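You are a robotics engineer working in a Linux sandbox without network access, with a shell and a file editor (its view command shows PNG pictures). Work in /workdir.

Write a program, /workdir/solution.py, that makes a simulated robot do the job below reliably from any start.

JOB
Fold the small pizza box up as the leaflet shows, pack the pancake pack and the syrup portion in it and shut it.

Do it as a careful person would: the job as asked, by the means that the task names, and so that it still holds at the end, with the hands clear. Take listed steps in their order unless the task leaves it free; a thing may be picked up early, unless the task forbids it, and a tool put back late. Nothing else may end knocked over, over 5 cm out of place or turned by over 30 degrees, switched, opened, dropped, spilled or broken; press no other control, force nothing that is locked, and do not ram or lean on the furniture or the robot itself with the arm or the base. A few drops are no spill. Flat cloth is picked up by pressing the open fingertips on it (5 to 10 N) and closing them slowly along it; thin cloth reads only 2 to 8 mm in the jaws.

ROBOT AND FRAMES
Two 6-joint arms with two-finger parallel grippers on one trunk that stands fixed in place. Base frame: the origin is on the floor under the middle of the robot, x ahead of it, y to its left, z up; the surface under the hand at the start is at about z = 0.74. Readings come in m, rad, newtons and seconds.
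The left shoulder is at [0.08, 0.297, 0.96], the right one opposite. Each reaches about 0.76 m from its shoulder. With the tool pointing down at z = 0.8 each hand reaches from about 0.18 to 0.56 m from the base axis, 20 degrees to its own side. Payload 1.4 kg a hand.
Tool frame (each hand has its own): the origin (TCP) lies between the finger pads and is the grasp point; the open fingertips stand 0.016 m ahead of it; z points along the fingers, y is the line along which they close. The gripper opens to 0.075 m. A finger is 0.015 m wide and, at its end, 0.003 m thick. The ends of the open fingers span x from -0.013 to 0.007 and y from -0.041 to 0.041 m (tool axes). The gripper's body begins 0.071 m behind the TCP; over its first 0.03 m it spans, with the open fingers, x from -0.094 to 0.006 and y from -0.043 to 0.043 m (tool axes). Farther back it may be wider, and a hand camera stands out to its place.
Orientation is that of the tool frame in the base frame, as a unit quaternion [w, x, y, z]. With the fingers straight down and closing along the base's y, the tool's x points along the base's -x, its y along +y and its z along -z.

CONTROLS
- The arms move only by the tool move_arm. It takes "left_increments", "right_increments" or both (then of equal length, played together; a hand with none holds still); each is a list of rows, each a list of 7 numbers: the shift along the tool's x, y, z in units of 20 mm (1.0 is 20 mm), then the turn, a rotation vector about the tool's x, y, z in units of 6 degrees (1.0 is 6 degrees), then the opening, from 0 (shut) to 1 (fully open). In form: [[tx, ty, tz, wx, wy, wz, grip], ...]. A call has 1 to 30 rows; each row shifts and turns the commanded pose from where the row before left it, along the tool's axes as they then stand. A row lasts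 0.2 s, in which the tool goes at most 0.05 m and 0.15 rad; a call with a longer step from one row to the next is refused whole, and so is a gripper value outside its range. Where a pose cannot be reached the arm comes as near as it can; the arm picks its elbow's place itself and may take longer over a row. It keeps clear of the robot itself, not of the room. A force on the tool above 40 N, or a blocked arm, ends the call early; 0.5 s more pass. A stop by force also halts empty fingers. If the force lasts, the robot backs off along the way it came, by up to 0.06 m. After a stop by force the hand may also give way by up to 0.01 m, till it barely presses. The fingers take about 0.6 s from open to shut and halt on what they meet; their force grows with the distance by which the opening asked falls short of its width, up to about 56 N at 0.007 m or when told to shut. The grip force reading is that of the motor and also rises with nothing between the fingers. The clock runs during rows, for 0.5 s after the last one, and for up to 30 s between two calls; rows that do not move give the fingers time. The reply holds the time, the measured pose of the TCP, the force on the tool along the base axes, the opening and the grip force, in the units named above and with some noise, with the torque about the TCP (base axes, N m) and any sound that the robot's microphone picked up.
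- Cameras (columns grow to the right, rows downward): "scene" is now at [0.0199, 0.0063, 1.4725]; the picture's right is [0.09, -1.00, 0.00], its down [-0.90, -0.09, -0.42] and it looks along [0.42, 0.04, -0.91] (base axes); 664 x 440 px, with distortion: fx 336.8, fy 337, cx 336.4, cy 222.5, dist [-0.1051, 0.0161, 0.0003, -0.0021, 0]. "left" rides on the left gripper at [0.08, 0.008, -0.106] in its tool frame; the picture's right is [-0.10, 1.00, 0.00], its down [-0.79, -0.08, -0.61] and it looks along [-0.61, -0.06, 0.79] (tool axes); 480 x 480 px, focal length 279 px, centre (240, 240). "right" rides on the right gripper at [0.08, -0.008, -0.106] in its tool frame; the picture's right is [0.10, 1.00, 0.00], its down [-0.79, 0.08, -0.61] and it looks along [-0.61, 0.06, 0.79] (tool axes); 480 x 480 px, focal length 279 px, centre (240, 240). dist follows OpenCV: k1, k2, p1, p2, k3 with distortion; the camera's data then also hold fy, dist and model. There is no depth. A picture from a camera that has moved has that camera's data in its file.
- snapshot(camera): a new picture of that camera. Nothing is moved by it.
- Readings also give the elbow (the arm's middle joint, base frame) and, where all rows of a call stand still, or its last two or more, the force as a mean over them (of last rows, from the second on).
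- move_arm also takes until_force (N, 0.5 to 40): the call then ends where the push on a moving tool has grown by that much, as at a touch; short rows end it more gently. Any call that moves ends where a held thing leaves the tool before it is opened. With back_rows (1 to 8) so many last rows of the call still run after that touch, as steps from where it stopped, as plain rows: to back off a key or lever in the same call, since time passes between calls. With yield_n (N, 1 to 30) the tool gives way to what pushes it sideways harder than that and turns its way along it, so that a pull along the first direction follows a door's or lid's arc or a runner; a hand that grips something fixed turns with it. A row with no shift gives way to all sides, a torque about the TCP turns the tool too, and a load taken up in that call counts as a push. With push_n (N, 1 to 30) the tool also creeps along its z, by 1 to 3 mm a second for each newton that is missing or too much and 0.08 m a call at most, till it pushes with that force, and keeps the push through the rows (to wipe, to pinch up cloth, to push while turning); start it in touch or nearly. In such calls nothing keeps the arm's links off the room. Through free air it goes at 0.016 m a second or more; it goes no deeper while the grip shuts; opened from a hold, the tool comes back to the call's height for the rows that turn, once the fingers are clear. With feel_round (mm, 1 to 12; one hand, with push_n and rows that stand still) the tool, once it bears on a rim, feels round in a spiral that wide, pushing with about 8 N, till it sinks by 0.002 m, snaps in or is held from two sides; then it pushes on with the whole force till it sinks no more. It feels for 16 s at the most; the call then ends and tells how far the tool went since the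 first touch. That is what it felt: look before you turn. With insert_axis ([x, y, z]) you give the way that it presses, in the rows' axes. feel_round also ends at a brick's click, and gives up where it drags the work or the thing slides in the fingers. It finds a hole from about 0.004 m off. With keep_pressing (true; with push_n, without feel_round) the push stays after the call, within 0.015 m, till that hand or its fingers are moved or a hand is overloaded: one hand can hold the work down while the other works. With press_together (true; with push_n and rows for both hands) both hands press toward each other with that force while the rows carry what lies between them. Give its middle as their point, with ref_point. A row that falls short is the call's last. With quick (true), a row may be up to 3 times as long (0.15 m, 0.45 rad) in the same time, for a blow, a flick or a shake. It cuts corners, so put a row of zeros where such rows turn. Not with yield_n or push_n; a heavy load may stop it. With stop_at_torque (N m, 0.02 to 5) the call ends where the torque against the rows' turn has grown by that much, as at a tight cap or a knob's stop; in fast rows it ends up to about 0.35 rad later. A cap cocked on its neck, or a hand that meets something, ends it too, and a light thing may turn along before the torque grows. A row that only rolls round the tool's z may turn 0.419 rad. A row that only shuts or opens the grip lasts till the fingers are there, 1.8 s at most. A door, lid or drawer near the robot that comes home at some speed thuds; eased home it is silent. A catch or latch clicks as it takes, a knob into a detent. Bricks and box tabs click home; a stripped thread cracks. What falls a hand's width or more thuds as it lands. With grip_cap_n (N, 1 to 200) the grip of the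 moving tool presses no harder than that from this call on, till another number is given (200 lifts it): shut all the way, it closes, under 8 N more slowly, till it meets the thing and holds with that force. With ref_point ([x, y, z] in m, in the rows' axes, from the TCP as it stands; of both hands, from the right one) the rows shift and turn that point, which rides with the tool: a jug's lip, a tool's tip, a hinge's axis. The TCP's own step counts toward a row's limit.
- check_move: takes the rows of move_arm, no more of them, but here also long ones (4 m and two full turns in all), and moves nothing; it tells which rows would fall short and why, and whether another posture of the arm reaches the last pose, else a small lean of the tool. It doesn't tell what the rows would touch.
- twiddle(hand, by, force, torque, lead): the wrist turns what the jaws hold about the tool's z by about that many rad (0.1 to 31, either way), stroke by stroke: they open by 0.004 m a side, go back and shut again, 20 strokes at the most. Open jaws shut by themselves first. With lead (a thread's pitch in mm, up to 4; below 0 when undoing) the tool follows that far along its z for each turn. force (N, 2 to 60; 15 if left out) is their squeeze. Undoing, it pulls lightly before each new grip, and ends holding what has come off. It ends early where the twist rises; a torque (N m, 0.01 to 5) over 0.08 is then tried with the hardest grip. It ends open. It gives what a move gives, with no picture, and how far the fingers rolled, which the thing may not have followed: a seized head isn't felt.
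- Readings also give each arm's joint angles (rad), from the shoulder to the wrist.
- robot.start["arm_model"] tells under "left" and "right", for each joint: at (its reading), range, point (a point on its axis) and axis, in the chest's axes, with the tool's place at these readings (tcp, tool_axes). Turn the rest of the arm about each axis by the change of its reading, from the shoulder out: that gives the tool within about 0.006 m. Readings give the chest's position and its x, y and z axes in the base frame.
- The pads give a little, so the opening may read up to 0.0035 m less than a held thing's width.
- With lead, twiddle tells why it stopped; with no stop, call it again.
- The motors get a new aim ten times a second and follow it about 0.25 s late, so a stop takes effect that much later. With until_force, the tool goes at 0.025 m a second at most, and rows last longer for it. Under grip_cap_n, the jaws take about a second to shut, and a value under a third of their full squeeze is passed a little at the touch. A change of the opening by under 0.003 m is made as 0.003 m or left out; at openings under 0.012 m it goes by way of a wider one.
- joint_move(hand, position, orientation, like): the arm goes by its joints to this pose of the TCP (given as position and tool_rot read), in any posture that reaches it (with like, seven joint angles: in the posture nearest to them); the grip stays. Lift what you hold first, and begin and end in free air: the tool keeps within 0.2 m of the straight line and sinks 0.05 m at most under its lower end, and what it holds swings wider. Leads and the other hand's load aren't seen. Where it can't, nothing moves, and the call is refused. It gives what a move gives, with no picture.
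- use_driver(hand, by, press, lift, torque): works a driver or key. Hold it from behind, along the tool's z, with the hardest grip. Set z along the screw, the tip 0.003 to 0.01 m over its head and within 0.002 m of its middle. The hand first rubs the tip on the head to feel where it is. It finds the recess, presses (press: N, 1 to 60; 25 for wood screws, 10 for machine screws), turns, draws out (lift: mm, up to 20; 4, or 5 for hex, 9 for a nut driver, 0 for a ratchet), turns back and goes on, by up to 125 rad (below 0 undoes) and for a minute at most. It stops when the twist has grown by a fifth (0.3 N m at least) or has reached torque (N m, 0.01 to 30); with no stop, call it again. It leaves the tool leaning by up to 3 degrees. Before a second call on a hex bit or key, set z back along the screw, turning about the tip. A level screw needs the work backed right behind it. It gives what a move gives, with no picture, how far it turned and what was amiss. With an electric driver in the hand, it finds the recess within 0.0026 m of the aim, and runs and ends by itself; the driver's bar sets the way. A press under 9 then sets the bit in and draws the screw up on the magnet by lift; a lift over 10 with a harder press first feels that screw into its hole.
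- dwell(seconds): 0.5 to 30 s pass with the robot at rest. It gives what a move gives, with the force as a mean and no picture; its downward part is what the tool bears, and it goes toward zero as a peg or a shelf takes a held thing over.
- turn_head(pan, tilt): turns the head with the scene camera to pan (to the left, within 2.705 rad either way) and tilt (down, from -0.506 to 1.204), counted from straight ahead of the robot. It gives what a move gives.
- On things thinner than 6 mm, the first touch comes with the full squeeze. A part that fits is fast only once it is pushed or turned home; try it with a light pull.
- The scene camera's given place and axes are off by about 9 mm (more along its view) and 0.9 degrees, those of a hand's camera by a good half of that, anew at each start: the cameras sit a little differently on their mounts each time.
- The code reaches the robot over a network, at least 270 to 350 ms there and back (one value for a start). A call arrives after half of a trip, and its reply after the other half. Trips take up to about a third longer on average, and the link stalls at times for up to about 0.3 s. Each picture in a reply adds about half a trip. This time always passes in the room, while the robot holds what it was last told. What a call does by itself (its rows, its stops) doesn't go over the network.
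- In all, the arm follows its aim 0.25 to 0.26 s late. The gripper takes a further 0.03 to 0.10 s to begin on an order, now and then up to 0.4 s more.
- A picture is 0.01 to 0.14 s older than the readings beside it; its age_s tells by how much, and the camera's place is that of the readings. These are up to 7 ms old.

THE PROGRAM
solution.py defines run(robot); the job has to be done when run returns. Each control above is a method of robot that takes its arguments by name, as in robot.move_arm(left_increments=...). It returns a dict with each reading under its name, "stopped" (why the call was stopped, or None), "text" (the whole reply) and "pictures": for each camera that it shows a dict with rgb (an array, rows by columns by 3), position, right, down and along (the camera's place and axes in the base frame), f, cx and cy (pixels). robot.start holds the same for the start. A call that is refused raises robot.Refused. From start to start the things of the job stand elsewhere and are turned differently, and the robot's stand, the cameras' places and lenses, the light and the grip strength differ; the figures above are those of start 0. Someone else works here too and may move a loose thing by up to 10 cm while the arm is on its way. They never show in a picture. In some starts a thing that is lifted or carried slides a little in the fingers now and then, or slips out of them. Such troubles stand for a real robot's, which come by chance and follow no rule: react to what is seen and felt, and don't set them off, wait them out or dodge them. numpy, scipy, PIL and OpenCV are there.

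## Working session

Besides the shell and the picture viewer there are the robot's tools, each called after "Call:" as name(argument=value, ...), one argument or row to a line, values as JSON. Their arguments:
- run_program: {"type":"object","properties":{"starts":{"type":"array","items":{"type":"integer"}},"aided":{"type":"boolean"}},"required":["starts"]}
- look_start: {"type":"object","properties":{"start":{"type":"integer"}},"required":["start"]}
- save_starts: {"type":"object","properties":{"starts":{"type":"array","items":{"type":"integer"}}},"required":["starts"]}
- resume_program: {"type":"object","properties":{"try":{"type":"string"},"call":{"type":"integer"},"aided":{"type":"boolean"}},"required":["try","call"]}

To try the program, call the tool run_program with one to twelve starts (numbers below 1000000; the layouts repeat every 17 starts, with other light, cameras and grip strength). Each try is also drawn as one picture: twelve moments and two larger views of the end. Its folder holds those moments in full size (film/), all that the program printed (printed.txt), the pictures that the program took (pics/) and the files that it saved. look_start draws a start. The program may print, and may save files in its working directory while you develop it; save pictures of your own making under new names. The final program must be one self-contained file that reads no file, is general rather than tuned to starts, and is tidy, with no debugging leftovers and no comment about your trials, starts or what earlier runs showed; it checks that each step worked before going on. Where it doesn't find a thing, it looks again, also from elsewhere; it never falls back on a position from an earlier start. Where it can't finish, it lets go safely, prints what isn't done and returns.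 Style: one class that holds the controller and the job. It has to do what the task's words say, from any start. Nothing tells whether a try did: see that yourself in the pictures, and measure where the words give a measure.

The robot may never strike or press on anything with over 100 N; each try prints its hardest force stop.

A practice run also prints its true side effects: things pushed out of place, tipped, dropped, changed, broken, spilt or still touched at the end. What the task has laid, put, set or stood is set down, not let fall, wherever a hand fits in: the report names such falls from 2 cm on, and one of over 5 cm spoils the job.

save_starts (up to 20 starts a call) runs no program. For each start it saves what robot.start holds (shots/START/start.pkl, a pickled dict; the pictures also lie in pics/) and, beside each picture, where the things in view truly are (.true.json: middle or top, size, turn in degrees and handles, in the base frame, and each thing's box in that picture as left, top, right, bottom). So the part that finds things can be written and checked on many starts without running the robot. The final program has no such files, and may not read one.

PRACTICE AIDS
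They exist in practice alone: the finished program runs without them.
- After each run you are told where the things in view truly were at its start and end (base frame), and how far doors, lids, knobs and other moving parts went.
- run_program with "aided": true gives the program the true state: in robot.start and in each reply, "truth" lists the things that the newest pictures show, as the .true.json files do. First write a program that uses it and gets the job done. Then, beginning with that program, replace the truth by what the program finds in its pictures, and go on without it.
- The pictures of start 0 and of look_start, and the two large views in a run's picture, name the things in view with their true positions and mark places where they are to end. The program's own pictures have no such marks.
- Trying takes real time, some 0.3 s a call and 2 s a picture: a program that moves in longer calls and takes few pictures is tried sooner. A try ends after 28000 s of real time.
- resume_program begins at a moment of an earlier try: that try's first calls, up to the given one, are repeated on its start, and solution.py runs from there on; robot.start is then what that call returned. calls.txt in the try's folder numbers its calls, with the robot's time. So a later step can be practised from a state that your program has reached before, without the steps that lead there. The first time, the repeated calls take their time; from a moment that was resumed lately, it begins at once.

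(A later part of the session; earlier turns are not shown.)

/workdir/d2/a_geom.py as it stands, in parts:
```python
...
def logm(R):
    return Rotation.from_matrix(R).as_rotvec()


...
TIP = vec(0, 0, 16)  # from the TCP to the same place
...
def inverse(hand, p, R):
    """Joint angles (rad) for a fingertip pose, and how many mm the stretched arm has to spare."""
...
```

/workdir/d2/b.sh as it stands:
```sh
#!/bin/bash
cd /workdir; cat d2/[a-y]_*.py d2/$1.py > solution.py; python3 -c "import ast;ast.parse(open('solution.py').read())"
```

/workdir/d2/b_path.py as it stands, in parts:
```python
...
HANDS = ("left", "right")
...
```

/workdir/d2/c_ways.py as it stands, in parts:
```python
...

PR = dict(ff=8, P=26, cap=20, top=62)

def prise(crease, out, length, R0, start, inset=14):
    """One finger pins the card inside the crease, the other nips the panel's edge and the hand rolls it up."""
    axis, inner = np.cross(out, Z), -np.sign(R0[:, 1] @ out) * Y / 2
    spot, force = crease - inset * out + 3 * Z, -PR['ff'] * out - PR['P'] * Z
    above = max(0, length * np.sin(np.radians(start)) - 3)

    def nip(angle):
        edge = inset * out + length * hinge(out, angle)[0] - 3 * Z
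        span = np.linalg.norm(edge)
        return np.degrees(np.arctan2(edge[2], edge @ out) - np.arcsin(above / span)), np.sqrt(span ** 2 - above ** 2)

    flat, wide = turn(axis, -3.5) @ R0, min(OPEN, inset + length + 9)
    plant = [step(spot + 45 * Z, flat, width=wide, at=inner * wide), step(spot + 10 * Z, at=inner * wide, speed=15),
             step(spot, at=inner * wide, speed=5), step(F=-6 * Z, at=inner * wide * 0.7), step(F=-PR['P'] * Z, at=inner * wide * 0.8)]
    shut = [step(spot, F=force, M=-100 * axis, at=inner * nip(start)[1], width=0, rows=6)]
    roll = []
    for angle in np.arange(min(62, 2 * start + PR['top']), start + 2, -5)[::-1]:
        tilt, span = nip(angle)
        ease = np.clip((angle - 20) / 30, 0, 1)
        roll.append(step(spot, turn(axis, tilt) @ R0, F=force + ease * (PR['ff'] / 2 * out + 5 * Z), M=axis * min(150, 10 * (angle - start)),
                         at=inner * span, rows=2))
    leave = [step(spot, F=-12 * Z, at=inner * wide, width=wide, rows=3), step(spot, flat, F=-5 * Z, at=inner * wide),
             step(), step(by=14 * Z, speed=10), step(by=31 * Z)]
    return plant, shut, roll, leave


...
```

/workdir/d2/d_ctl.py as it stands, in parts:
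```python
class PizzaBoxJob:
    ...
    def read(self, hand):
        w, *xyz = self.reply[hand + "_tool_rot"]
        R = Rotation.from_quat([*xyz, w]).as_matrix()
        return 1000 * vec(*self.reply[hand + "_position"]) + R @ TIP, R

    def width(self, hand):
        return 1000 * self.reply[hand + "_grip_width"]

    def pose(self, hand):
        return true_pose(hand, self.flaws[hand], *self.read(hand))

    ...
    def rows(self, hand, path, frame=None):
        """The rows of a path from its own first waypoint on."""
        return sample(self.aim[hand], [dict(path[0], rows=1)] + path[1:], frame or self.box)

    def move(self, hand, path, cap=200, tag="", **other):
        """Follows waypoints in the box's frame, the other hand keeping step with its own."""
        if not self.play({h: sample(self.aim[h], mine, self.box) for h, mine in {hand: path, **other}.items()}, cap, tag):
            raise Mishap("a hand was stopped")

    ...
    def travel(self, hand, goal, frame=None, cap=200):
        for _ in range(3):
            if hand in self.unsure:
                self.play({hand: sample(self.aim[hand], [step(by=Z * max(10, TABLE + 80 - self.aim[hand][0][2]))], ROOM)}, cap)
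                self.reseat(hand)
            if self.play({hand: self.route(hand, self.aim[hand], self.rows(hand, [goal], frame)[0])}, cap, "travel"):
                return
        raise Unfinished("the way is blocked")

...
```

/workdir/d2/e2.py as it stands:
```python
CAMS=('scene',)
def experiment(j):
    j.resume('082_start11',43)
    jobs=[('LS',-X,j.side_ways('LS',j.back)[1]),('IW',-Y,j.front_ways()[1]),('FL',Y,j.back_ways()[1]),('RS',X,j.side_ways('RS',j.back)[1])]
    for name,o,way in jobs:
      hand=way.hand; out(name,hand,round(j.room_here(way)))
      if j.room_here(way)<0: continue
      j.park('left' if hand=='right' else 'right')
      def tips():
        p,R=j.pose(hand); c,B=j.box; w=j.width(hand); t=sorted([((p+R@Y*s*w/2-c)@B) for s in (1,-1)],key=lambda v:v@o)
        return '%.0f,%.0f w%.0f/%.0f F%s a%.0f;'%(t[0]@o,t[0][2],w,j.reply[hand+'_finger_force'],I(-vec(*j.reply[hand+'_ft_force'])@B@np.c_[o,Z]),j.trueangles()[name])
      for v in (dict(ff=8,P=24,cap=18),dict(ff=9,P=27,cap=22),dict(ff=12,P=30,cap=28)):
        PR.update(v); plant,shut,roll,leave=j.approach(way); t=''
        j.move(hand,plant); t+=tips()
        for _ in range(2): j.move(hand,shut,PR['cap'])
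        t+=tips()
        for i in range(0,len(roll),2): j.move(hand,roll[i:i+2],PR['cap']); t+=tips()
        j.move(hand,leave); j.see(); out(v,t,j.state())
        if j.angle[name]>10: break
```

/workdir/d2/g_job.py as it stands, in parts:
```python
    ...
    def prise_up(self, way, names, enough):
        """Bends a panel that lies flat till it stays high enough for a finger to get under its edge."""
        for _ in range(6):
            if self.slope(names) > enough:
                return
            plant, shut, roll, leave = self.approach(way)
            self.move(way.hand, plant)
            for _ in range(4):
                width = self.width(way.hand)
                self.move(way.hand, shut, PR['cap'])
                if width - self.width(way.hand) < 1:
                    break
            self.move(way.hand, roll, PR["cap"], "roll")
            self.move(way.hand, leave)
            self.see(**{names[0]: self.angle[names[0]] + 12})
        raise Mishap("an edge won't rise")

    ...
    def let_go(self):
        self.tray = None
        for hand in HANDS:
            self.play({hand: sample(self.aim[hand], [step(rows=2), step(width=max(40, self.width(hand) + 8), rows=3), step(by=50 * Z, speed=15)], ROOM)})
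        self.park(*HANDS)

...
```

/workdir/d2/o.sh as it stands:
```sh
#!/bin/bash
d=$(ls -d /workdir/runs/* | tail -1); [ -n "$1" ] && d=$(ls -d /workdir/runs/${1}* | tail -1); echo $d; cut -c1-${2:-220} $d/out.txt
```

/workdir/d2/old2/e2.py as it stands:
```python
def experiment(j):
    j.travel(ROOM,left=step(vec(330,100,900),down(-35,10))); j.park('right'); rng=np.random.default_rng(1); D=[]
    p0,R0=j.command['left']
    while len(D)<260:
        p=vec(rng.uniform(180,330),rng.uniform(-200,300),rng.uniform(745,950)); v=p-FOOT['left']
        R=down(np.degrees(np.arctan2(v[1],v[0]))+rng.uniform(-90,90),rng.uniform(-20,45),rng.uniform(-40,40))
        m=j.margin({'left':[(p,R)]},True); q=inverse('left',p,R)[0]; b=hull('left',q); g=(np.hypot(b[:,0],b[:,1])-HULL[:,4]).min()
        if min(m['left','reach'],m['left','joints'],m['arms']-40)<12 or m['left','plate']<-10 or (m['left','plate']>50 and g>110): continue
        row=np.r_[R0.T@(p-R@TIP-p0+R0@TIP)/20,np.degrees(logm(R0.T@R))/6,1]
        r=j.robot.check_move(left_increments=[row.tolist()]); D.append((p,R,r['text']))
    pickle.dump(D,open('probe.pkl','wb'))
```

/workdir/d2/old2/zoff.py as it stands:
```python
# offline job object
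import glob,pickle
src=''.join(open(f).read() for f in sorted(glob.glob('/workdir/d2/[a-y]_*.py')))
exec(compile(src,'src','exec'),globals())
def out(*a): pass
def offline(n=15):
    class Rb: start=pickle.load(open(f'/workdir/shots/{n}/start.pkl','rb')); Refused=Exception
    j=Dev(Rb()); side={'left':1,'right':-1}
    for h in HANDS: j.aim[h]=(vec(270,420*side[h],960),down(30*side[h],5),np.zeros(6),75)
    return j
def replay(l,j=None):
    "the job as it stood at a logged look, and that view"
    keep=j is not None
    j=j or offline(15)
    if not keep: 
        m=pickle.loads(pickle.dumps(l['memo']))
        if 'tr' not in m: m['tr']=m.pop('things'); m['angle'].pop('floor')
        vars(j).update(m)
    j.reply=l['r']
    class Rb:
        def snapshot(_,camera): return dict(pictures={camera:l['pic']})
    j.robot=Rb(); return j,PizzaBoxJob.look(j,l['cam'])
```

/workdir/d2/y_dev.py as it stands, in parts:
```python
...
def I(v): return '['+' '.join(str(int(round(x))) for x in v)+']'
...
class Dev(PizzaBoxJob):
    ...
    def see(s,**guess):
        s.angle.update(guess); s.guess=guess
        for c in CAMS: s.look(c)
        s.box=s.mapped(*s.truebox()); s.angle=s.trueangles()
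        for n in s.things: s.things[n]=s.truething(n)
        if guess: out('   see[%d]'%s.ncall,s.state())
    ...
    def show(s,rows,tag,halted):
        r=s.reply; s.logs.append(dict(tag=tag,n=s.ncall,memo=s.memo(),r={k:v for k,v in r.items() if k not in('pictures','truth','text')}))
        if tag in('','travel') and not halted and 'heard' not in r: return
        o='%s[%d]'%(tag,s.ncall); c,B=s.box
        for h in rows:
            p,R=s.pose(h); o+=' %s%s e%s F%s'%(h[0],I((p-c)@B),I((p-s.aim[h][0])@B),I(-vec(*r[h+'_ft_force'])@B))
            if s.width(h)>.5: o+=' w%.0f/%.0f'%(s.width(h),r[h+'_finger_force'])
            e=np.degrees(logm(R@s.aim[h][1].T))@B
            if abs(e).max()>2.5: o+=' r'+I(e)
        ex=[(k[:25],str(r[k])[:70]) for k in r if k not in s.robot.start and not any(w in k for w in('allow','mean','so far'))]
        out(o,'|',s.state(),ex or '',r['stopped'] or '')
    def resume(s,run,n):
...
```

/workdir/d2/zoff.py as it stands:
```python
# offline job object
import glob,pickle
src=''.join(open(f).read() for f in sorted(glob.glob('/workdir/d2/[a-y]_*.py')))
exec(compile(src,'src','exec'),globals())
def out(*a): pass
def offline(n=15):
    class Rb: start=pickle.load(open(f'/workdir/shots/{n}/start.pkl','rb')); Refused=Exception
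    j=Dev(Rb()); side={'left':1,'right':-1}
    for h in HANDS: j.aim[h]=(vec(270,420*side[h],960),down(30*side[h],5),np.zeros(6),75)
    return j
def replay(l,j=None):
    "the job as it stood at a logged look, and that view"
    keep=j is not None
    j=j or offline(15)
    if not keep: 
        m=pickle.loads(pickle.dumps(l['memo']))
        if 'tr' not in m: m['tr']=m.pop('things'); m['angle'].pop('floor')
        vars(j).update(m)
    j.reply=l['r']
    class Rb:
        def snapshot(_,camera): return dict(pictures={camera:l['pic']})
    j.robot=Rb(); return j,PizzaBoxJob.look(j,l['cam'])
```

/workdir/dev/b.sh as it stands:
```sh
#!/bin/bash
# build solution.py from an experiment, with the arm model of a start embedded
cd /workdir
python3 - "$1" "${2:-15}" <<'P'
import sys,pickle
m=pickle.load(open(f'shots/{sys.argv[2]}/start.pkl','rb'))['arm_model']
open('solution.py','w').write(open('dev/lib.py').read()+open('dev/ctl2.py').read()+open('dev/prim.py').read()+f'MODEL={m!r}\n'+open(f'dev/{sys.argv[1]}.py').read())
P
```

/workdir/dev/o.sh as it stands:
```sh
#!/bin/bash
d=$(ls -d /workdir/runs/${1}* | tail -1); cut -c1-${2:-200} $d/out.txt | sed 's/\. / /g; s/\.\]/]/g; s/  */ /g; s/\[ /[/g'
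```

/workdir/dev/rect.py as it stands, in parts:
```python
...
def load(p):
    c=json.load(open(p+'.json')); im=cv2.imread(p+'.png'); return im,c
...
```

Call:
resume_program(
  try="082_start11",
  call=43,
  aided=true,
)

```text
start 11: the program ran to its end; ended at 146 s after 13 calls; force stops 1, the hardest at 40 N; side effects: none; picture: runs/084_start11/film.png
truly, at the start (base frame, m): small pizza box middle [0.362, -0.01, 0.741], turned 14.0 degrees; pancake pack middle [0.491, 0.346, 0.751], turned 150.0 degrees; small pizza box inside top [0.361, -0.008, 0.743], turned 14.0 degrees; syrup portion middle [0.427, -0.378, 0.749], turned 17.0 degrees; small pizza box inner wall middle [0.404, -0.174, 0.741], turned to -0.0 degrees (shut 90.0, open 0.0); small pizza box lid middle [0.307, 0.202, 0.741], turned to 0.0 degrees (shut 90.0, open 0.0); small pizza box wall top middle [0.397, -0.147, 0.741], turned to -0.0 degrees (shut 90.0, open 0.0); small pizza box right lid wing middle [0.4, 0.23, 0.741], turned to 0.0 degrees (shut 90.0, open 0.0); small pizza box left front ear middle [0.286, -0.145, 0.741], turned to -0.0 degrees (shut 90.0, open 0.0); small pizza box front wall middle [0.39, -0.119, 0.741], turned to -0.0 degrees (shut 90.0, open 0.0); small pizza box back wall middle [0.334, 0.099, 0.741], turned to -0.0 degrees (shut 90.0, open 0.0); small pizza box right back ear middle [0.438, 0.125, 0.741], turned to 0.0 degrees (shut 90.0, open 0.0); small pizza box left lid wing middle [0.213, 0.182, 0.741], turned to 0.0 degrees (shut 90.0, open 0.0); small pizza box lid flap middle [0.282, 0.302, 0.741], turned to 0.0 degrees (shut 90.0, open 0.0); small pizza box left back ear middle [0.23, 0.072, 0.741], turned to 0.0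 degrees (shut 90.0, open 0.0); small pizza box right front ear middle [0.493, -0.092, 0.741], turned to -0.0 degrees (shut 90.0, open 0.0)
truly, at the end (base frame, m): small pizza box middle [0.353, -0.013, 0.741], turned 13.0 degrees; small pizza box inside top [0.353, -0.011, 0.743], turned 13.0 degrees; syrup portion middle [0.427, -0.378, 0.749], turned 17.0 degrees; small pizza box inner wall middle [0.391, -0.178, 0.742], turned to -0.0 degrees (shut 90.0, open 0.0); small pizza box left front ear middle [0.274, -0.146, 0.742], turned to 0.2 degrees (shut 90.0, open 0.0); small pizza box wall top middle [0.385, -0.15, 0.742], turned to -0.0 degrees (shut 90.0, open 0.0); small pizza box front wall middle [0.378, -0.122, 0.742], turned to 0.0 degrees (shut 90.0, open 0.0); small pizza box back wall middle [0.328, 0.097, 0.742], turned to 0.0 degrees (shut 90.0, open 0.0); small pizza box right back ear middle [0.432, 0.12, 0.742], turned to 0.1 degrees (shut 90.0, open 0.0)
truly, parts that move: small pizza box inner wall turns from 90 (shut) to 0 (open) degrees: -0 at the start, -0 to -0 on the way, -0 at the end; small pizza box lid turns from 90 (shut) to 0 (open) degrees: 0 at the start, -0.1 to 0 on the way, -0 at the end; small pizza box wall top turns from 90 (shut) to 0 (open) degrees: -0 at the start, -0 to -0 on the way, -0 at the end; small pizza box right lid wing turns from 90 (shut) to 0 (open) degrees: 0 at the start, 0 to 0.1 on the way, 0.1 at the end; small pizza box left front ear turns from 90 (shut) to 0 (open) degrees: -0 at the start, -0 to 0.2 on the way, 0.2 at the end; small pizza box front wall turns from 90 (shut) to 0 (open) degrees: -0 at the start, -0 to 0.3 on the way, 0 at the end; small pizza box back wall turns from 90 (shut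) to 0 (open) degrees: -0 at the start, -0 to 0.1 on the way, 0 at the end; small pizza box right back ear turns from 90 (shut) to 0 (open) degrees: 0 at the start, 0 to 0.1 on the way, 0.1 at the end
```

```bash
cd /workdir; d2/o.sh "" 420
```

```text
/workdir/runs/084_start11
LS left 51
[49] l[-102 1 9] e[-4 1 -2] F[0 0 0] w56/0 r[-1 4 0] | box[362 -10] y14  [('stopped in row 4 (left ha', 'the force on the tool passed its limit at 40 N (the readings are from '), ('truth', "[{'name': 'small pizza box', 'centre': [0.362, -0.01, 0.741], 'size': ")] stopped in row 4 (left hand): the force on the tool passed its limit at 40 N (the readings are from after the stop); the commanded pose is now the measured 
  File "solution.py", line 1444, in run
    try: experiment(j)
         ~~~~~~~~~~^^^
  File "solution.py", line 1467, in experiment
    for i in range(0,len(roll),2): j.move(hand,roll[i:i+2],PR['cap']); t+=tips()
                                   ~~~~~~^^^^^^^^^^^^^^^^^^^^^^^^^^^^
  File "solution.py", line 754, in move
    raise Mishap("a hand was stopped")
<run_path>.Mishap: a hand was stopped

END robot 126 s, real 9 s, cpu 2 s, calls 49
```

```bash
cd /workdir; python3 - <<'E'
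exec(open('/workdir/d2/zoff.py').read())
np.set_printoptions(precision=2)
for run,a,b in (('084_start11',43,49),('082_start11',44,49)):
  L=pickle.load(open(f'/workdir/runs/{run}/log.pkl','rb')); j=offline(15)
  for l in L:
    if a<=l['n']<=b and 'tag' in l:
        vars(j).update(l['memo']); j.reply=r=l['r']; h=j.back; p,R=j.pose(h); c,B=j.box; w=j.width(h)
        tips=[((p+R@Y*s*w/2-c)@B).round(1) for s in (1,-1)]
        print(l['n'],tips[0].tolist(),tips[1].tolist(),round(w,1),round(r[h+'_finger_force']),r[h+'_ft_force'],r[h+'_moment'],I(np.degrees(r[h+'_joint angles'])),I(np.degrees(inverse(h,*j.command[h])[0]-inverse(h,*j.read(h))[0])),j.T['RS'])
print(r['stopped']); print([l['r']['stopped'] for l in pickle.load(open(f'/workdir/runs/084_start11/log.pkl','rb')) if l['r'].get('stopped')])
E
```

```text
44 [-144.1, 1.7, 44.9] [-69.2, 1.3, 49.5] 75.0 0 [-1.2, 0.8, -0.9] [0.0, 0.0, -0.01] [31 50 0 72 43 70 -42] [0 0 0 0 0 0] -0.0
45 [-145.4, 6.4, -5.2] [-70.4, 6.5, -2.7] 75.0 0 [1.6, -1.3, 20.7] [-0.12, 0.73, 0.01] [32 55 0 76 36 72 -43] [0 7 4 2 5 2] 0.1
46 [-126.6, 5.4, -7.2] [-65.1, 5.9, -3.6] 61.6 15 [6.9, 1.6, 22.1] [-0.12, 0.46, -0.04] [33 54 0 77 36 72 -42] [-2 8 5 9 0 0] 0.2
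47 [-126.8, 5.5, -7.2] [-65.3, 6.0, -3.6] 61.6 15 [6.0, 0.5, 22.2] [-0.13, 0.41, 0.01] [33 54 0 77 36 72 -42] [-2 8 5 9 0 0] 0.1
48 [-124.0, 5.9, 2.8] [-64.7, 6.7, -3.7] 59.6 13 [8.3, 1.6, 21.7] [-0.13, 0.61, 0.04] [36 48 0 89 24 79 -41] [-2 8 5 12 -3 -1] 12.1
49 [-129.2, 1.2, 14.5] [-74.3, 1.8, 3.8] 56.0 0 [-0.3, 0.3, -0.5] [0.01, -0.02, 0.05] [36 46 0 92 19 82 -42] [-4 6 10 10 -2 -2] 0.1
44 [-145.0, 5.9, -4.2] [-70.2, 6.2, -1.6] 74.8 0 [-2.3, -0.1, 18.1] [-0.01, 0.12, 0.15] [32 55 0 75 36 72 -43] [0 6 3 1 4 1] 0.1
45 [-131.8, 5.3, -4.3] [-70.2, 5.7, -1.5] 61.6 9 [2.6, 0.6, 18.5] [-0.05, 0.26, 0.0] [32 54 0 76 36 72 -43] [-1 6 4 4 2 0] 0.0
46 [-131.9, 5.3, -4.3] [-70.3, 5.6, -1.5] 61.6 8 [3.3, -0.2, 19.3] [-0.08, 0.27, 0.01] [32 54 0 76 36 72 -43] [-1 6 4 4 2 0] 0.0
47 [-131.0, 5.4, 0.6] [-70.8, 5.8, -1.0] 60.2 10 [3.7, 0.4, 18.4] [-0.12, 0.53, 0.03] [34 51 0 83 30 75 -42] [-1 6 4 5 2 0] 5.3
48 [-130.1, 5.3, 5.3] [-70.4, 5.8, -0.6] 60.0 8 [3.0, -0.7, 17.3] [-0.13, 0.67, -0.01] [35 49 0 87 25 78 -42] [-1 6 4 6 1 0] 10.1
49 [-119.0, 6.0, 6.9] [-74.8, 6.5, -0.3] 44.8 0 [2.0, 0.5, 15.3] [-0.07, 0.32, 0.02] [36 47 0 91 21 82 -41] [0 6 3 6 0 0] 0.1
None
['stopped in row 4 (left hand): the force on the tool passed its limit at 40 N (the readings are from after the stop); the commanded pose is now the measured one']
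```

```bash
cd /workdir; sed -i 's/for v in (dict.*/for v in (dict(ff=5,P=19,cap=18),dict(ff=6,P=20,cap=22),dict(ff=6,P=20,cap=27)):/' d2/e2.py
python3 - <<'E'
s=open('/workdir/d2/e2.py').read()
s=s.replace("""        for i in range(0,len(roll),2): j.move(hand,roll[i:i+2],PR['cap']); t+=tips()
        j.move(hand,leave); j.see();""","""        try:
          for i in range(0,len(roll),3): j.move(hand,roll[i:i+3],PR['cap']); t+=tips()
          j.move(hand,leave)
        except Mishap: j.let_go()
        j.see();""")
open('/workdir/d2/e2.py','w').write(s)
s=open('/workdir/d2/y_dev.py').read()
s=s.replace("for k in r if k not in s.robot.start and not any(w in k for w in('allow','mean','so far'))]","for k in r if k not in s.robot.start and not any(w in k for w in('allow','mean','so far','truth','stopped'))]").replace("r['stopped'] or '')","(r['stopped'] or '')[:70])")
open('/workdir/d2/y_dev.py','w').write(s)
E
d2/b.sh e2
```

```text
(no output)
```

Call:
resume_program(
  try="082_start11",
  call=43,
  aided=true,
)

```text
start 11: the program ran to its end; ended at 241 s after 50 calls; force stops 0; side effects: none; picture: runs/085_start11/film.png
truly, at the start (base frame, m): small pizza box middle [0.362, -0.01, 0.741], turned 14.0 degrees; pancake pack middle [0.491, 0.346, 0.751], turned 150.0 degrees; small pizza box inside top [0.361, -0.008, 0.743], turned 14.0 degrees; syrup portion middle [0.427, -0.378, 0.749], turned 17.0 degrees; small pizza box inner wall middle [0.404, -0.174, 0.741], turned to -0.0 degrees (shut 90.0, open 0.0); small pizza box lid middle [0.307, 0.202, 0.741], turned to 0.0 degrees (shut 90.0, open 0.0); small pizza box wall top middle [0.397, -0.147, 0.741], turned to -0.0 degrees (shut 90.0, open 0.0); small pizza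 box right lid wing middle [0.4, 0.23, 0.741], turned to 0.0 degrees (shut 90.0, open 0.0); small pizza box left front ear middle [0.286, -0.145, 0.741], turned to -0.0 degrees (shut 90.0, open 0.0); small pizza box front wall middle [0.39, -0.119, 0.741], turned to -0.0 degrees (shut 90.0, open 0.0); small pizza box back wall middle [0.334, 0.099, 0.741], turned to -0.0 degrees (shut 90.0, open 0.0); small pizza box right back ear middle [0.438, 0.125, 0.741], turned to 0.0 degrees (shut 90.0, open 0.0); small pizza box left lid wing middle [0.213, 0.182, 0.741], turned to 0.0 degrees (shut 90.0, open 0.0); small pizza box lid flap middle [0.282, 0.302, 0.741], turned to 0.0 degrees (shut 90.0, open 0.0); small pizza box left back ear middle [0.23, 0.072, 0.741], turned to 0.0 degrees (shut 90.0, open 0.0); small pizza box right front ear middle [0.493, -0.092, 0.741], turned to -0.0 degrees (shut 90.0, open 0.0)
truly, at the end (base frame, m): small pizza box middle [0.324, -0.004, 0.742], turned 11.0 degrees; small pizza box inside top [0.323, -0.002, 0.743], turned 11.0 degrees; syrup portion middle [0.427, -0.378, 0.749], turned 17.0 degrees; small pizza box inner wall middle [0.356, -0.17, 0.747], turned to 12.9 degrees (shut 90.0, open 0.0); small pizza box left front ear middle [0.24, -0.134, 0.742], turned to 0.4 degrees (shut 90.0, open 0.0); small pizza box wall top middle [0.351, -0.142, 0.742], turned to -0.1 degrees (shut 90.0, open 0.0); small pizza box right back ear middle [0.405, 0.126, 0.753], turned to 0.0 degrees (shut 90.0, open 0.0); small pizza box back wall middle [0.302, 0.107, 0.741], turned to 0.0 degrees (shut 90.0, open 0.0); small pizza box front wall middle [0.345, -0.114, 0.742], turned to -0.0 degrees (shut 90.0, open 0.0); small pizza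 box right front ear middle [0.448, -0.094, 0.753], turned to -0.0 degrees (shut 90.0, open 0.0)
truly, parts that move: small pizza box inner wall turns from 90 (shut) to 0 (open) degrees: -0 at the start, -0.2 to 35.9 on the way, 12.9 at the end; small pizza box lid turns from 90 (shut) to 0 (open) degrees: 0 at the start, -0.2 to 0 on the way, 0 at the end; small pizza box wall top turns from 90 (shut) to 0 (open) degrees: -0 at the start, -0.5 to 7.3 on the way, -0.1 at the end; small pizza box right lid wing turns from 90 (shut) to 0 (open) degrees: 0 at the start, 0 to 0.2 on the way, 0.2 at the end; small pizza box left front ear turns from 90 (shut) to 0 (open) degrees: -0 at the start, -0 to 0.4 on the way, 0.4 at the end; small pizza box front wall turns from 90 (shut) to 0 (open) degrees: -0 at the start, -0.2 to 0.6 on the way, -0 at the end; small pizza box back wall turns from 90 (shut) to 0 (open) degrees: -0 at the start, -0 to 0.2 on the way, 0 at the end; small pizza box right back ear turns from 90 (shut) to 0 (open) degrees: 0 at the start, 0 to 0.1 on the way, 0 at the end
```

```bash
cd /workdir; d2/o.sh "" 420
```

```text
/workdir/runs/085_start11
LS left 51
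{'ff': 5, 'P': 19, 'cap': 18} 71,-1 w75/0 F[-1 -16] a0;79,-2 w50/12 F[-5 -17] a2;79,-2 w47/16 F[-5 -16] a15;69,-0 w46/15 F[-4 -15] a25;72,1 w12/0 F[-1 -12] a6;70,0 w0/16 F[0 -10] a6; box[352 -9] y14 LS6
[58] l[-111 -1 15] e[-12 -1 5] F[0 0 0] w34/0 r[0 -3 0] | box[350 -9] y13 LS7  stopped in row 6 (left hand): the arm was blocked (hand on something o
{'ff': 6, 'P': 20, 'cap': 22} 72,-1 w74/0 F[1 -19] a6;82,-2 w43/17 F[-5 -18] a9; box[339 -11] y11 LS6
{'ff': 6, 'P': 20, 'cap': 27} 69,-2 w75/0 F[1 -20] a6;84,0 w34/24 F[-7 -18] a12;80,4 w34/24 F[-5 -19] a27;78,6 w34/23 F[-4 -18] a39;78,13 w30/24 F[-1 -18] a54;77,17 w27/23 F[-2 -19] a64; box[325 -7] y11 LS26
IW right 41
{'ff': 5, 'P': 19, 'cap': 18} 132,1 w75/0 F[4 -22] a-0;136,2 w58/14 F[-6 -22] a-0;141,2 w51/16 F[-6 -20] a9;146,4 w45/14 F[-3 -16] a23;147,8 w39/13 F[-6 -13] a36;140,4 w14/0 F[-2 -7] a16; box[324 -4] y11 LS26 IW13
FL left -36
RS left -13
END robot 226 s, real 86 s, cpu 5 s, calls 88
```

```bash
cd /workdir; python3 - <<'E'
exec(open('/workdir/d2/zoff.py').read())
j=offline(15); rows=[]
for f in sorted(glob.glob('runs/08[1-5]*/log.pkl')):
  for l in pickle.load(open(f,'rb')):
    if 'tag' not in l: continue
    vars(j).update(l['memo']); j.reply=r=l['r']
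    if r.get('stopped'): print(f,l['n'],r['stopped'])
    for h in HANDS:
        (p,R),(c,C)=j.read(h),j.command[h]; d=np.linalg.norm((c-C@TIP)-(p-R@TIP))
        if d>70: rows.append((round(d),round(np.degrees(np.linalg.norm(logm(R.T@C)))),I(np.degrees(inverse(h,c,C)[0]-inverse(h,p,R)[0])),f[5:16],l['n']))
for r in sorted(rows)[-12:]: print(r)
E
grep -h -o "arm was blocked.*" runs/0[0-7]*/out.txt | sort | uniq -c | head
```

```text
runs/084_start11/log.pkl 49 stopped in row 4 (left hand): the force on the tool passed its limit at 40 N (the readings are from after the stop); the commanded pose is now the measured one
runs/085_start11/log.pkl 58 stopped in row 6 (left hand): the arm was blocked (hand on something outside); the commanded pose is now the measured one
(109, 18, '[-2 7 5 7 -1 -1]', '085_start11', 57)
(109, 20, '[-1 5 3 10 -7 -2]', '085_start11', 73)
(110, 19, '[-1 5 4 10 -4 -2]', '085_start11', 49)
(110, 20, '[0 6 3 11 -8 -2]', '085_start11', 74)
(117, 21, '[-1 6 4 10 -3 -1]', '085_start11', 48)
(118, 21, '[-1 6 4 11 -5 -2]', '085_start11', 72)
(125, 22, '[-2 7 4 11 -3 -1]', '085_start11', 71)
(129, 22, '[-2 8 5 9 0 0]', '084_start11', 46)
(129, 22, '[-2 8 5 9 0 0]', '084_start11', 47)
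(142, 25, '[-2 7 5 12 -5 -2]', '085_start11', 58)
(145, 26, '[-2 8 5 12 -3 -1]', '084_start11', 48)
(168, 27, '[-4 6 10 10 -2 -2]', '084_start11', 49)
     13 arm was blocked (hand on something outside); the command')]
      2 arm was blocked (hand on something outside); the commanded pose is')]
      1 arm was blocked; the commanded pose is now the measured ')]
      2 arm was blocked; the commanded pose is now the measured one')]
```

```bash
cd /workdir; python3 - <<'E'
s=open('d2/c_ways.py').read()
s=s.replace("PR = dict(ff=8, P=26, cap=20, top=62)","PR = dict(ff=4, P=18, cap=22, top=52)")
s=s.replace("F=force + ease * (PR['ff'] / 2 * out + 5 * Z)","F=force + ease * (PR['ff'] / 2 * out + 4 * Z)")
open('d2/c_ways.py','w').write(s)
s=open('d2/g_job.py').read()
s=s.replace('''            for _ in range(4):
                width = self.width(way.hand)
                self.move(way.hand, shut, PR['cap'])
                if width - self.width(way.hand) < 1:
                    break
''','''            for _ in range(3):
                self.move(way.hand, shut, 13)
                if self.reply[way.hand + "_finger_force"] > 6:
                    break
''')
open('d2/g_job.py','w').write(s)
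E
d2/b.sh e1
```

```text
(no output)
```

Call:
run_program(
  starts=[15,11,2],
  aided=true,
)

```text
start 15: the program ran to its end; ended at 883 s after 399 calls; force stops 0; side effects: pancake box flap is still touched; picture: runs/086_start15/film.png
truly, at the start (base frame, m): small pizza box middle [0.366, 0.077, 0.741], turned -177.0 degrees; pancake pack middle [0.451, 0.386, 0.751], turned 76.0 degrees; small pizza box inside top [0.366, 0.075, 0.743], turned -177.0 degrees; syrup portion middle [0.339, -0.407, 0.749], turned 131.0 degrees; small pizza box lid flap middle [0.384, -0.244, 0.741], turned to 0.0 degrees (shut 90.0, open 0.0); small pizza box right lid wing middle [0.282, -0.151, 0.741], turned to 0.0 degrees (shut 90.0, open 0.0); small pizza box inner wall middle [0.356, 0.246, 0.741], turned to -0.0 degrees (shut 90.0, open 0.0); small pizza box wall top middle [0.358, 0.218, 0.741], turned to -0.0 degrees (shut 90.0, open 0.0); small pizza box lid middle [0.378, -0.142, 0.741], turned to 0.0 degrees (shut 90.0, open 0.0); small pizza box right front ear middle [0.252, 0.183, 0.741], turned to -0.0 degrees (shut 90.0, open 0.0); small pizza box front wall middle [0.359, 0.189, 0.741], turned to -0.0 degrees (shut 90.0, open 0.0); small pizza box left lid wing middle [0.475, -0.14, 0.741], turned to 0.0 degrees (shut 90.0, open 0.0)
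truly, at the end (base frame, m): small pizza box middle [0.447, 0.232, 0.754], turned 63.0 degrees; pancake pack middle [0.451, 0.386, 0.751], turned 76.0 degrees; small pizza box inside top [0.445, 0.233, 0.756], turned 63.0 degrees; syrup portion middle [0.339, -0.407, 0.749], turned 131.0 degrees; small pizza box lid flap middle [0.181, 0.366, 0.864], turned to 1.1 degrees (shut 90.0, open 0.0); small pizza box right lid wing middle [0.302, 0.414, 0.816], turned to 0.1 degrees (shut 90.0, open 0.0); small pizza box lid middle [0.261, 0.326, 0.815], turned to 19.0 degrees (shut 90.0, open 0.0); small pizza box right back ear middle [0.397, 0.33, 0.801], turned to 67.0 degrees (shut 90.0, open 0.0); small pizza box left lid wing middle [0.215, 0.241, 0.817], turned to 1.3 degrees (shut 90.0, open 0.0); small pizza box back wall middle [0.348, 0.282, 0.771], turned to 1.1 degrees (shut 90.0, open 0.0); small pizza box left back ear middle [0.318, 0.208, 0.798], turned to 23.0 degrees (shut 90.0, open 0.0); small pizza box right side middle [0.491, 0.311, 0.778], turned to 70.7 degrees (shut 90.0, open 0.0); small pizza box right front ear middle [0.561, 0.246, 0.774], turned to 73.2 degrees (shut 90.0, open 0.0); small pizza box inner wall middle [0.542, 0.184, 0.798], turned to 71.8 degrees (shut 90.0, open 0.0); small pizza box front wall middle [0.54, 0.185, 0.759], turned to 50.2 degrees (shut 90.0, open 0.0); small pizza box wall top middle [0.558, 0.176, 0.779], turned to 26.5 degrees (shut 90.0, open 0.0)
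truly, parts that move: small pizza box lid flap turns from 90 (shut) to 0 (open) degrees: 0 at the start, 0 to 1.4 on the way, 1.1 at the end; small pizza box right lid wing turns from 90 (shut) to 0 (open) degrees: 0 at the start, 0 to 0.3 on the way, 0.1 at the end; small pizza box inner wall turns from 90 (shut) to 0 (open) degrees: -0 at the start, -0.2 to 127.6 on the way, 71.8 at the end; small pizza box wall top turns from 90 (shut) to 0 (open) degrees: -0 at the start, -0.4 to 58.6 on the way, 26.5 at the end; small pizza box lid turns from 90 (shut) to 0 (open) degrees: 0 at the start, -1.3 to 37.8 on the way, 19 at the end; small pizza box right front ear turns from 90 (shut) to 0 (open) degrees: -0 at the start, -0.3 to 122.3 on the way, 73.2 at the end; small pizza box front wall turns from 90 (shut) to 0 (open) degrees: -0 at the start, -0.5 to 90.6 on the way, 50.2 at the end; small pizza box left lid wing turns from 90 (shut) to 0 (open) degrees: 0 at the start, 0 to 5.8 on the way, 1.3 at the end
locking the front wall: a hand was stopped
locking the front wall: things keep moving
locking the front wall: there is no room
locking the front wall: there is no room

start 11: the program ran to its end; ended at 540 s after 239 calls; force stops 2, the hardest at 40 N; side effects: pancake box on the floor; pancake box right side is still touched; picture: runs/086_start11/film.png
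truly, at the start (base frame, m): small pizza box middle [0.362, -0.01, 0.741], turned 14.0 degrees; pancake pack middle [0.491, 0.346, 0.751], turned 150.0 degrees; small pizza box inside top [0.361, -0.008, 0.743], turned 14.0 degrees; syrup portion middle [0.427, -0.378, 0.749], turned 17.0 degrees; small pizza box inner wall middle [0.404, -0.174, 0.741], turned to -0.0 degrees (shut 90.0, open 0.0); small pizza box lid middle [0.307, 0.202, 0.741], turned to 0.0 degrees (shut 90.0, open 0.0); small pizza box wall top middle [0.397, -0.147, 0.741], turned to -0.0 degrees (shut 90.0, open 0.0); small pizza box right lid wing middle [0.4, 0.23, 0.741], turned to 0.0 degrees (shut 90.0, open 0.0); small pizza box left front ear middle [0.286, -0.145, 0.741], turned to -0.0 degrees (shut 90.0, open 0.0); small pizza box front wall middle [0.39, -0.119, 0.741], turned to -0.0 degrees (shut 90.0, open 0.0); small pizza box back wall middle [0.334, 0.099, 0.741], turned to -0.0 degrees (shut 90.0, open 0.0); small pizza box right back ear middle [0.438, 0.125, 0.741], turned to 0.0 degrees (shut 90.0, open 0.0); small pizza box left lid wing middle [0.213, 0.182, 0.741], turned to 0.0 degrees (shut 90.0, open 0.0); small pizza box lid flap middle [0.282, 0.302, 0.741], turned to 0.0 degrees (shut 90.0, open 0.0); small pizza box left back ear middle [0.23, 0.072, 0.741], turned to 0.0 degrees (shut 90.0, open 0.0); small pizza box right front ear middle [0.493, -0.092, 0.741], turned to -0.0 degrees (shut 90.0, open 0.0)
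truly, at the end (base frame, m): pancake pack middle [0.491, 0.346, 0.751], turned 150.0 degrees; syrup portion middle [0.427, -0.378, 0.749], turned 17.0 degrees
truly, parts that move: small pizza box inner wall turns from 90 (shut) to 0 (open) degrees: -0 at the start, -0.1 to -0 on the way, -0.1 at the end; small pizza box lid turns from 90 (shut) to 0 (open) degrees: 0 at the start, -0.1 to 0 on the way, 0 at the end; small pizza box wall top turns from 90 (shut) to 0 (open) degrees: -0 at the start, -0.2 to -0 on the way, -0.1 at the end; small pizza box right lid wing turns from 90 (shut) to 0 (open) degrees: 0 at the start, 0 to 0.3 on the way, 0.3 at the end; small pizza box left front ear turns from 90 (shut) to 0 (open) degrees: -0 at the start, -0 to 0.4 on the way, 0.1 at the end; small pizza box front wall turns from 90 (shut) to 0 (open) degrees: -0 at the start, -0 to 0.5 on the way, 0.3 at the end; small pizza box back wall turns from 90 (shut) to 0 (open) degrees: -0 at the start, -0 to 0.1 on the way, -0 at the end; small pizza box right back ear turns from 90 (shut) to 0 (open) degrees: 0 at the start, 0 to 0.8 on the way, 0.8 at the end
lifting an edge of the blank: a hand was stopped
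lifting an edge of the blank: an edge won't rise
lifting an edge of the blank: an edge won't rise
lifting an edge of the blank: a hand was stopped

start 2: the program ran to its end; ended at 299 s after 132 calls; force stops 0; side effects: none; picture: runs/086_start2/film.png
truly, at the start (base frame, m): small pizza box middle [0.497, 0.111, 0.741], turned -168.0 degrees; pancake pack middle [0.481, 0.466, 0.751], turned -114.0 degrees; small pizza box inside top [0.497, 0.109, 0.743], turned -168.0 degrees; syrup portion middle [0.405, -0.284, 0.749], turned -136.0 degrees; small pizza box right front ear middle [0.369, 0.199, 0.741], turned to -0.0 degrees (shut 90.0, open 0.0); small pizza box wall top middle [0.468, 0.249, 0.741], turned to -0.0 degrees (shut 90.0, open 0.0); small pizza box inner wall middle [0.462, 0.277, 0.741], turned to -0.0 degrees (shut 90.0, open 0.0); small pizza box front wall middle [0.474, 0.221, 0.741], turned to -0.0 degrees (shut 90.0, open 0.0); small pizza box right side middle [0.392, 0.089, 0.741], turned to -0.0 degrees (shut 90.0, open 0.0); small pizza box left front ear middle [0.579, 0.243, 0.741], turned to -0.0 degrees (shut 90.0, open 0.0); small pizza box right back ear middle [0.415, -0.02, 0.741], turned to 0.0 degrees (shut 90.0, open 0.0); small pizza box left side middle [0.602, 0.132, 0.741], turned to -0.0 degrees (shut 90.0, open 0.0); small pizza box back wall middle [0.519, 0.001, 0.741], turned to -0.0 degrees (shut 90.0, open 0.0); small pizza box lid flap middle [0.562, -0.204, 0.741], turned to 0.0 degrees (shut 90.0, open 0.0); small pizza box right lid wing middle [0.447, -0.127, 0.741], turned to 0.0 degrees (shut 90.0, open 0.0); small pizza box left back ear middle [0.624, 0.023, 0.741],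 turned to 0.0 degrees (shut 90.0, open 0.0)
truly, at the end (base frame, m): small pizza box middle [0.469, 0.124, 0.742], turned 164.0 degrees; pancake pack middle [0.481, 0.466, 0.751], turned -114.0 degrees; syrup portion middle [0.405, -0.284, 0.749], turned -136.0 degrees; small pizza box right front ear middle [0.401, 0.26, 0.757], turned to -0.0 degrees (shut 90.0, open 0.0); small pizza box lid flap middle [0.382, -0.186, 0.741], turned to -0.0 degrees (shut 90.0, open 0.0); small pizza box right side middle [0.371, 0.152, 0.757], turned to 36.7 degrees (shut 90.0, open 0.0); small pizza box inner wall middle [0.515, 0.287, 0.742], turned to -0.1 degrees (shut 90.0, open 0.0); small pizza box wall top middle [0.507, 0.26, 0.742], turned to -0.1 degrees (shut 90.0, open 0.0); small pizza box front wall middle [0.5, 0.232, 0.742], turned to 0.2 degrees (shut 90.0, open 0.0); small pizza box lid middle [0.41, -0.087, 0.741], turned to 0.1 degrees (shut 90.0, open 0.0); small pizza box left lid wing middle [0.502, -0.116, 0.742], turned to 0.1 degrees (shut 90.0, open 0.0)
truly, parts that move: small pizza box right front ear turns from 90 (shut) to 0 (open) degrees: -0 at the start, -0 to -0 on the way, -0 at the end; small pizza box wall top turns from 90 (shut) to 0 (open) degrees: -0 at the start, -0.1 to -0 on the way, -0.1 at the end; small pizza box inner wall turns from 90 (shut) to 0 (open) degrees: -0 at the start, -0.1 to -0 on the way, -0.1 at the end; small pizza box front wall turns from 90 (shut) to 0 (open) degrees: -0 at the start, -0 to 0.8 on the way, 0.2 at the end; small pizza box right side turns from 90 (shut) to 0 (open) degrees: -0 at the start, -0 to 67.9 on the way, 36.7 at the end; small pizza box left front ear turns from 90 (shut) to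 0 (open) degrees: -0 at the start, -0 to 0.3 on the way, 0.3 at the end; small pizza box right back ear turns from 90 (shut) to 0 (open) degrees: 0 at the start, 0 to 0.1 on the way, 0 at the end; small pizza box left side turns from 90 (shut) to 0 (open) degrees: -0 at the start, -0 to 0.3 on the way, 0.3 at the end
folding the first side up: there is no room
folding the first side up: there is no room
folding the first side up: there is no room
folding the first side up: there is no room
```

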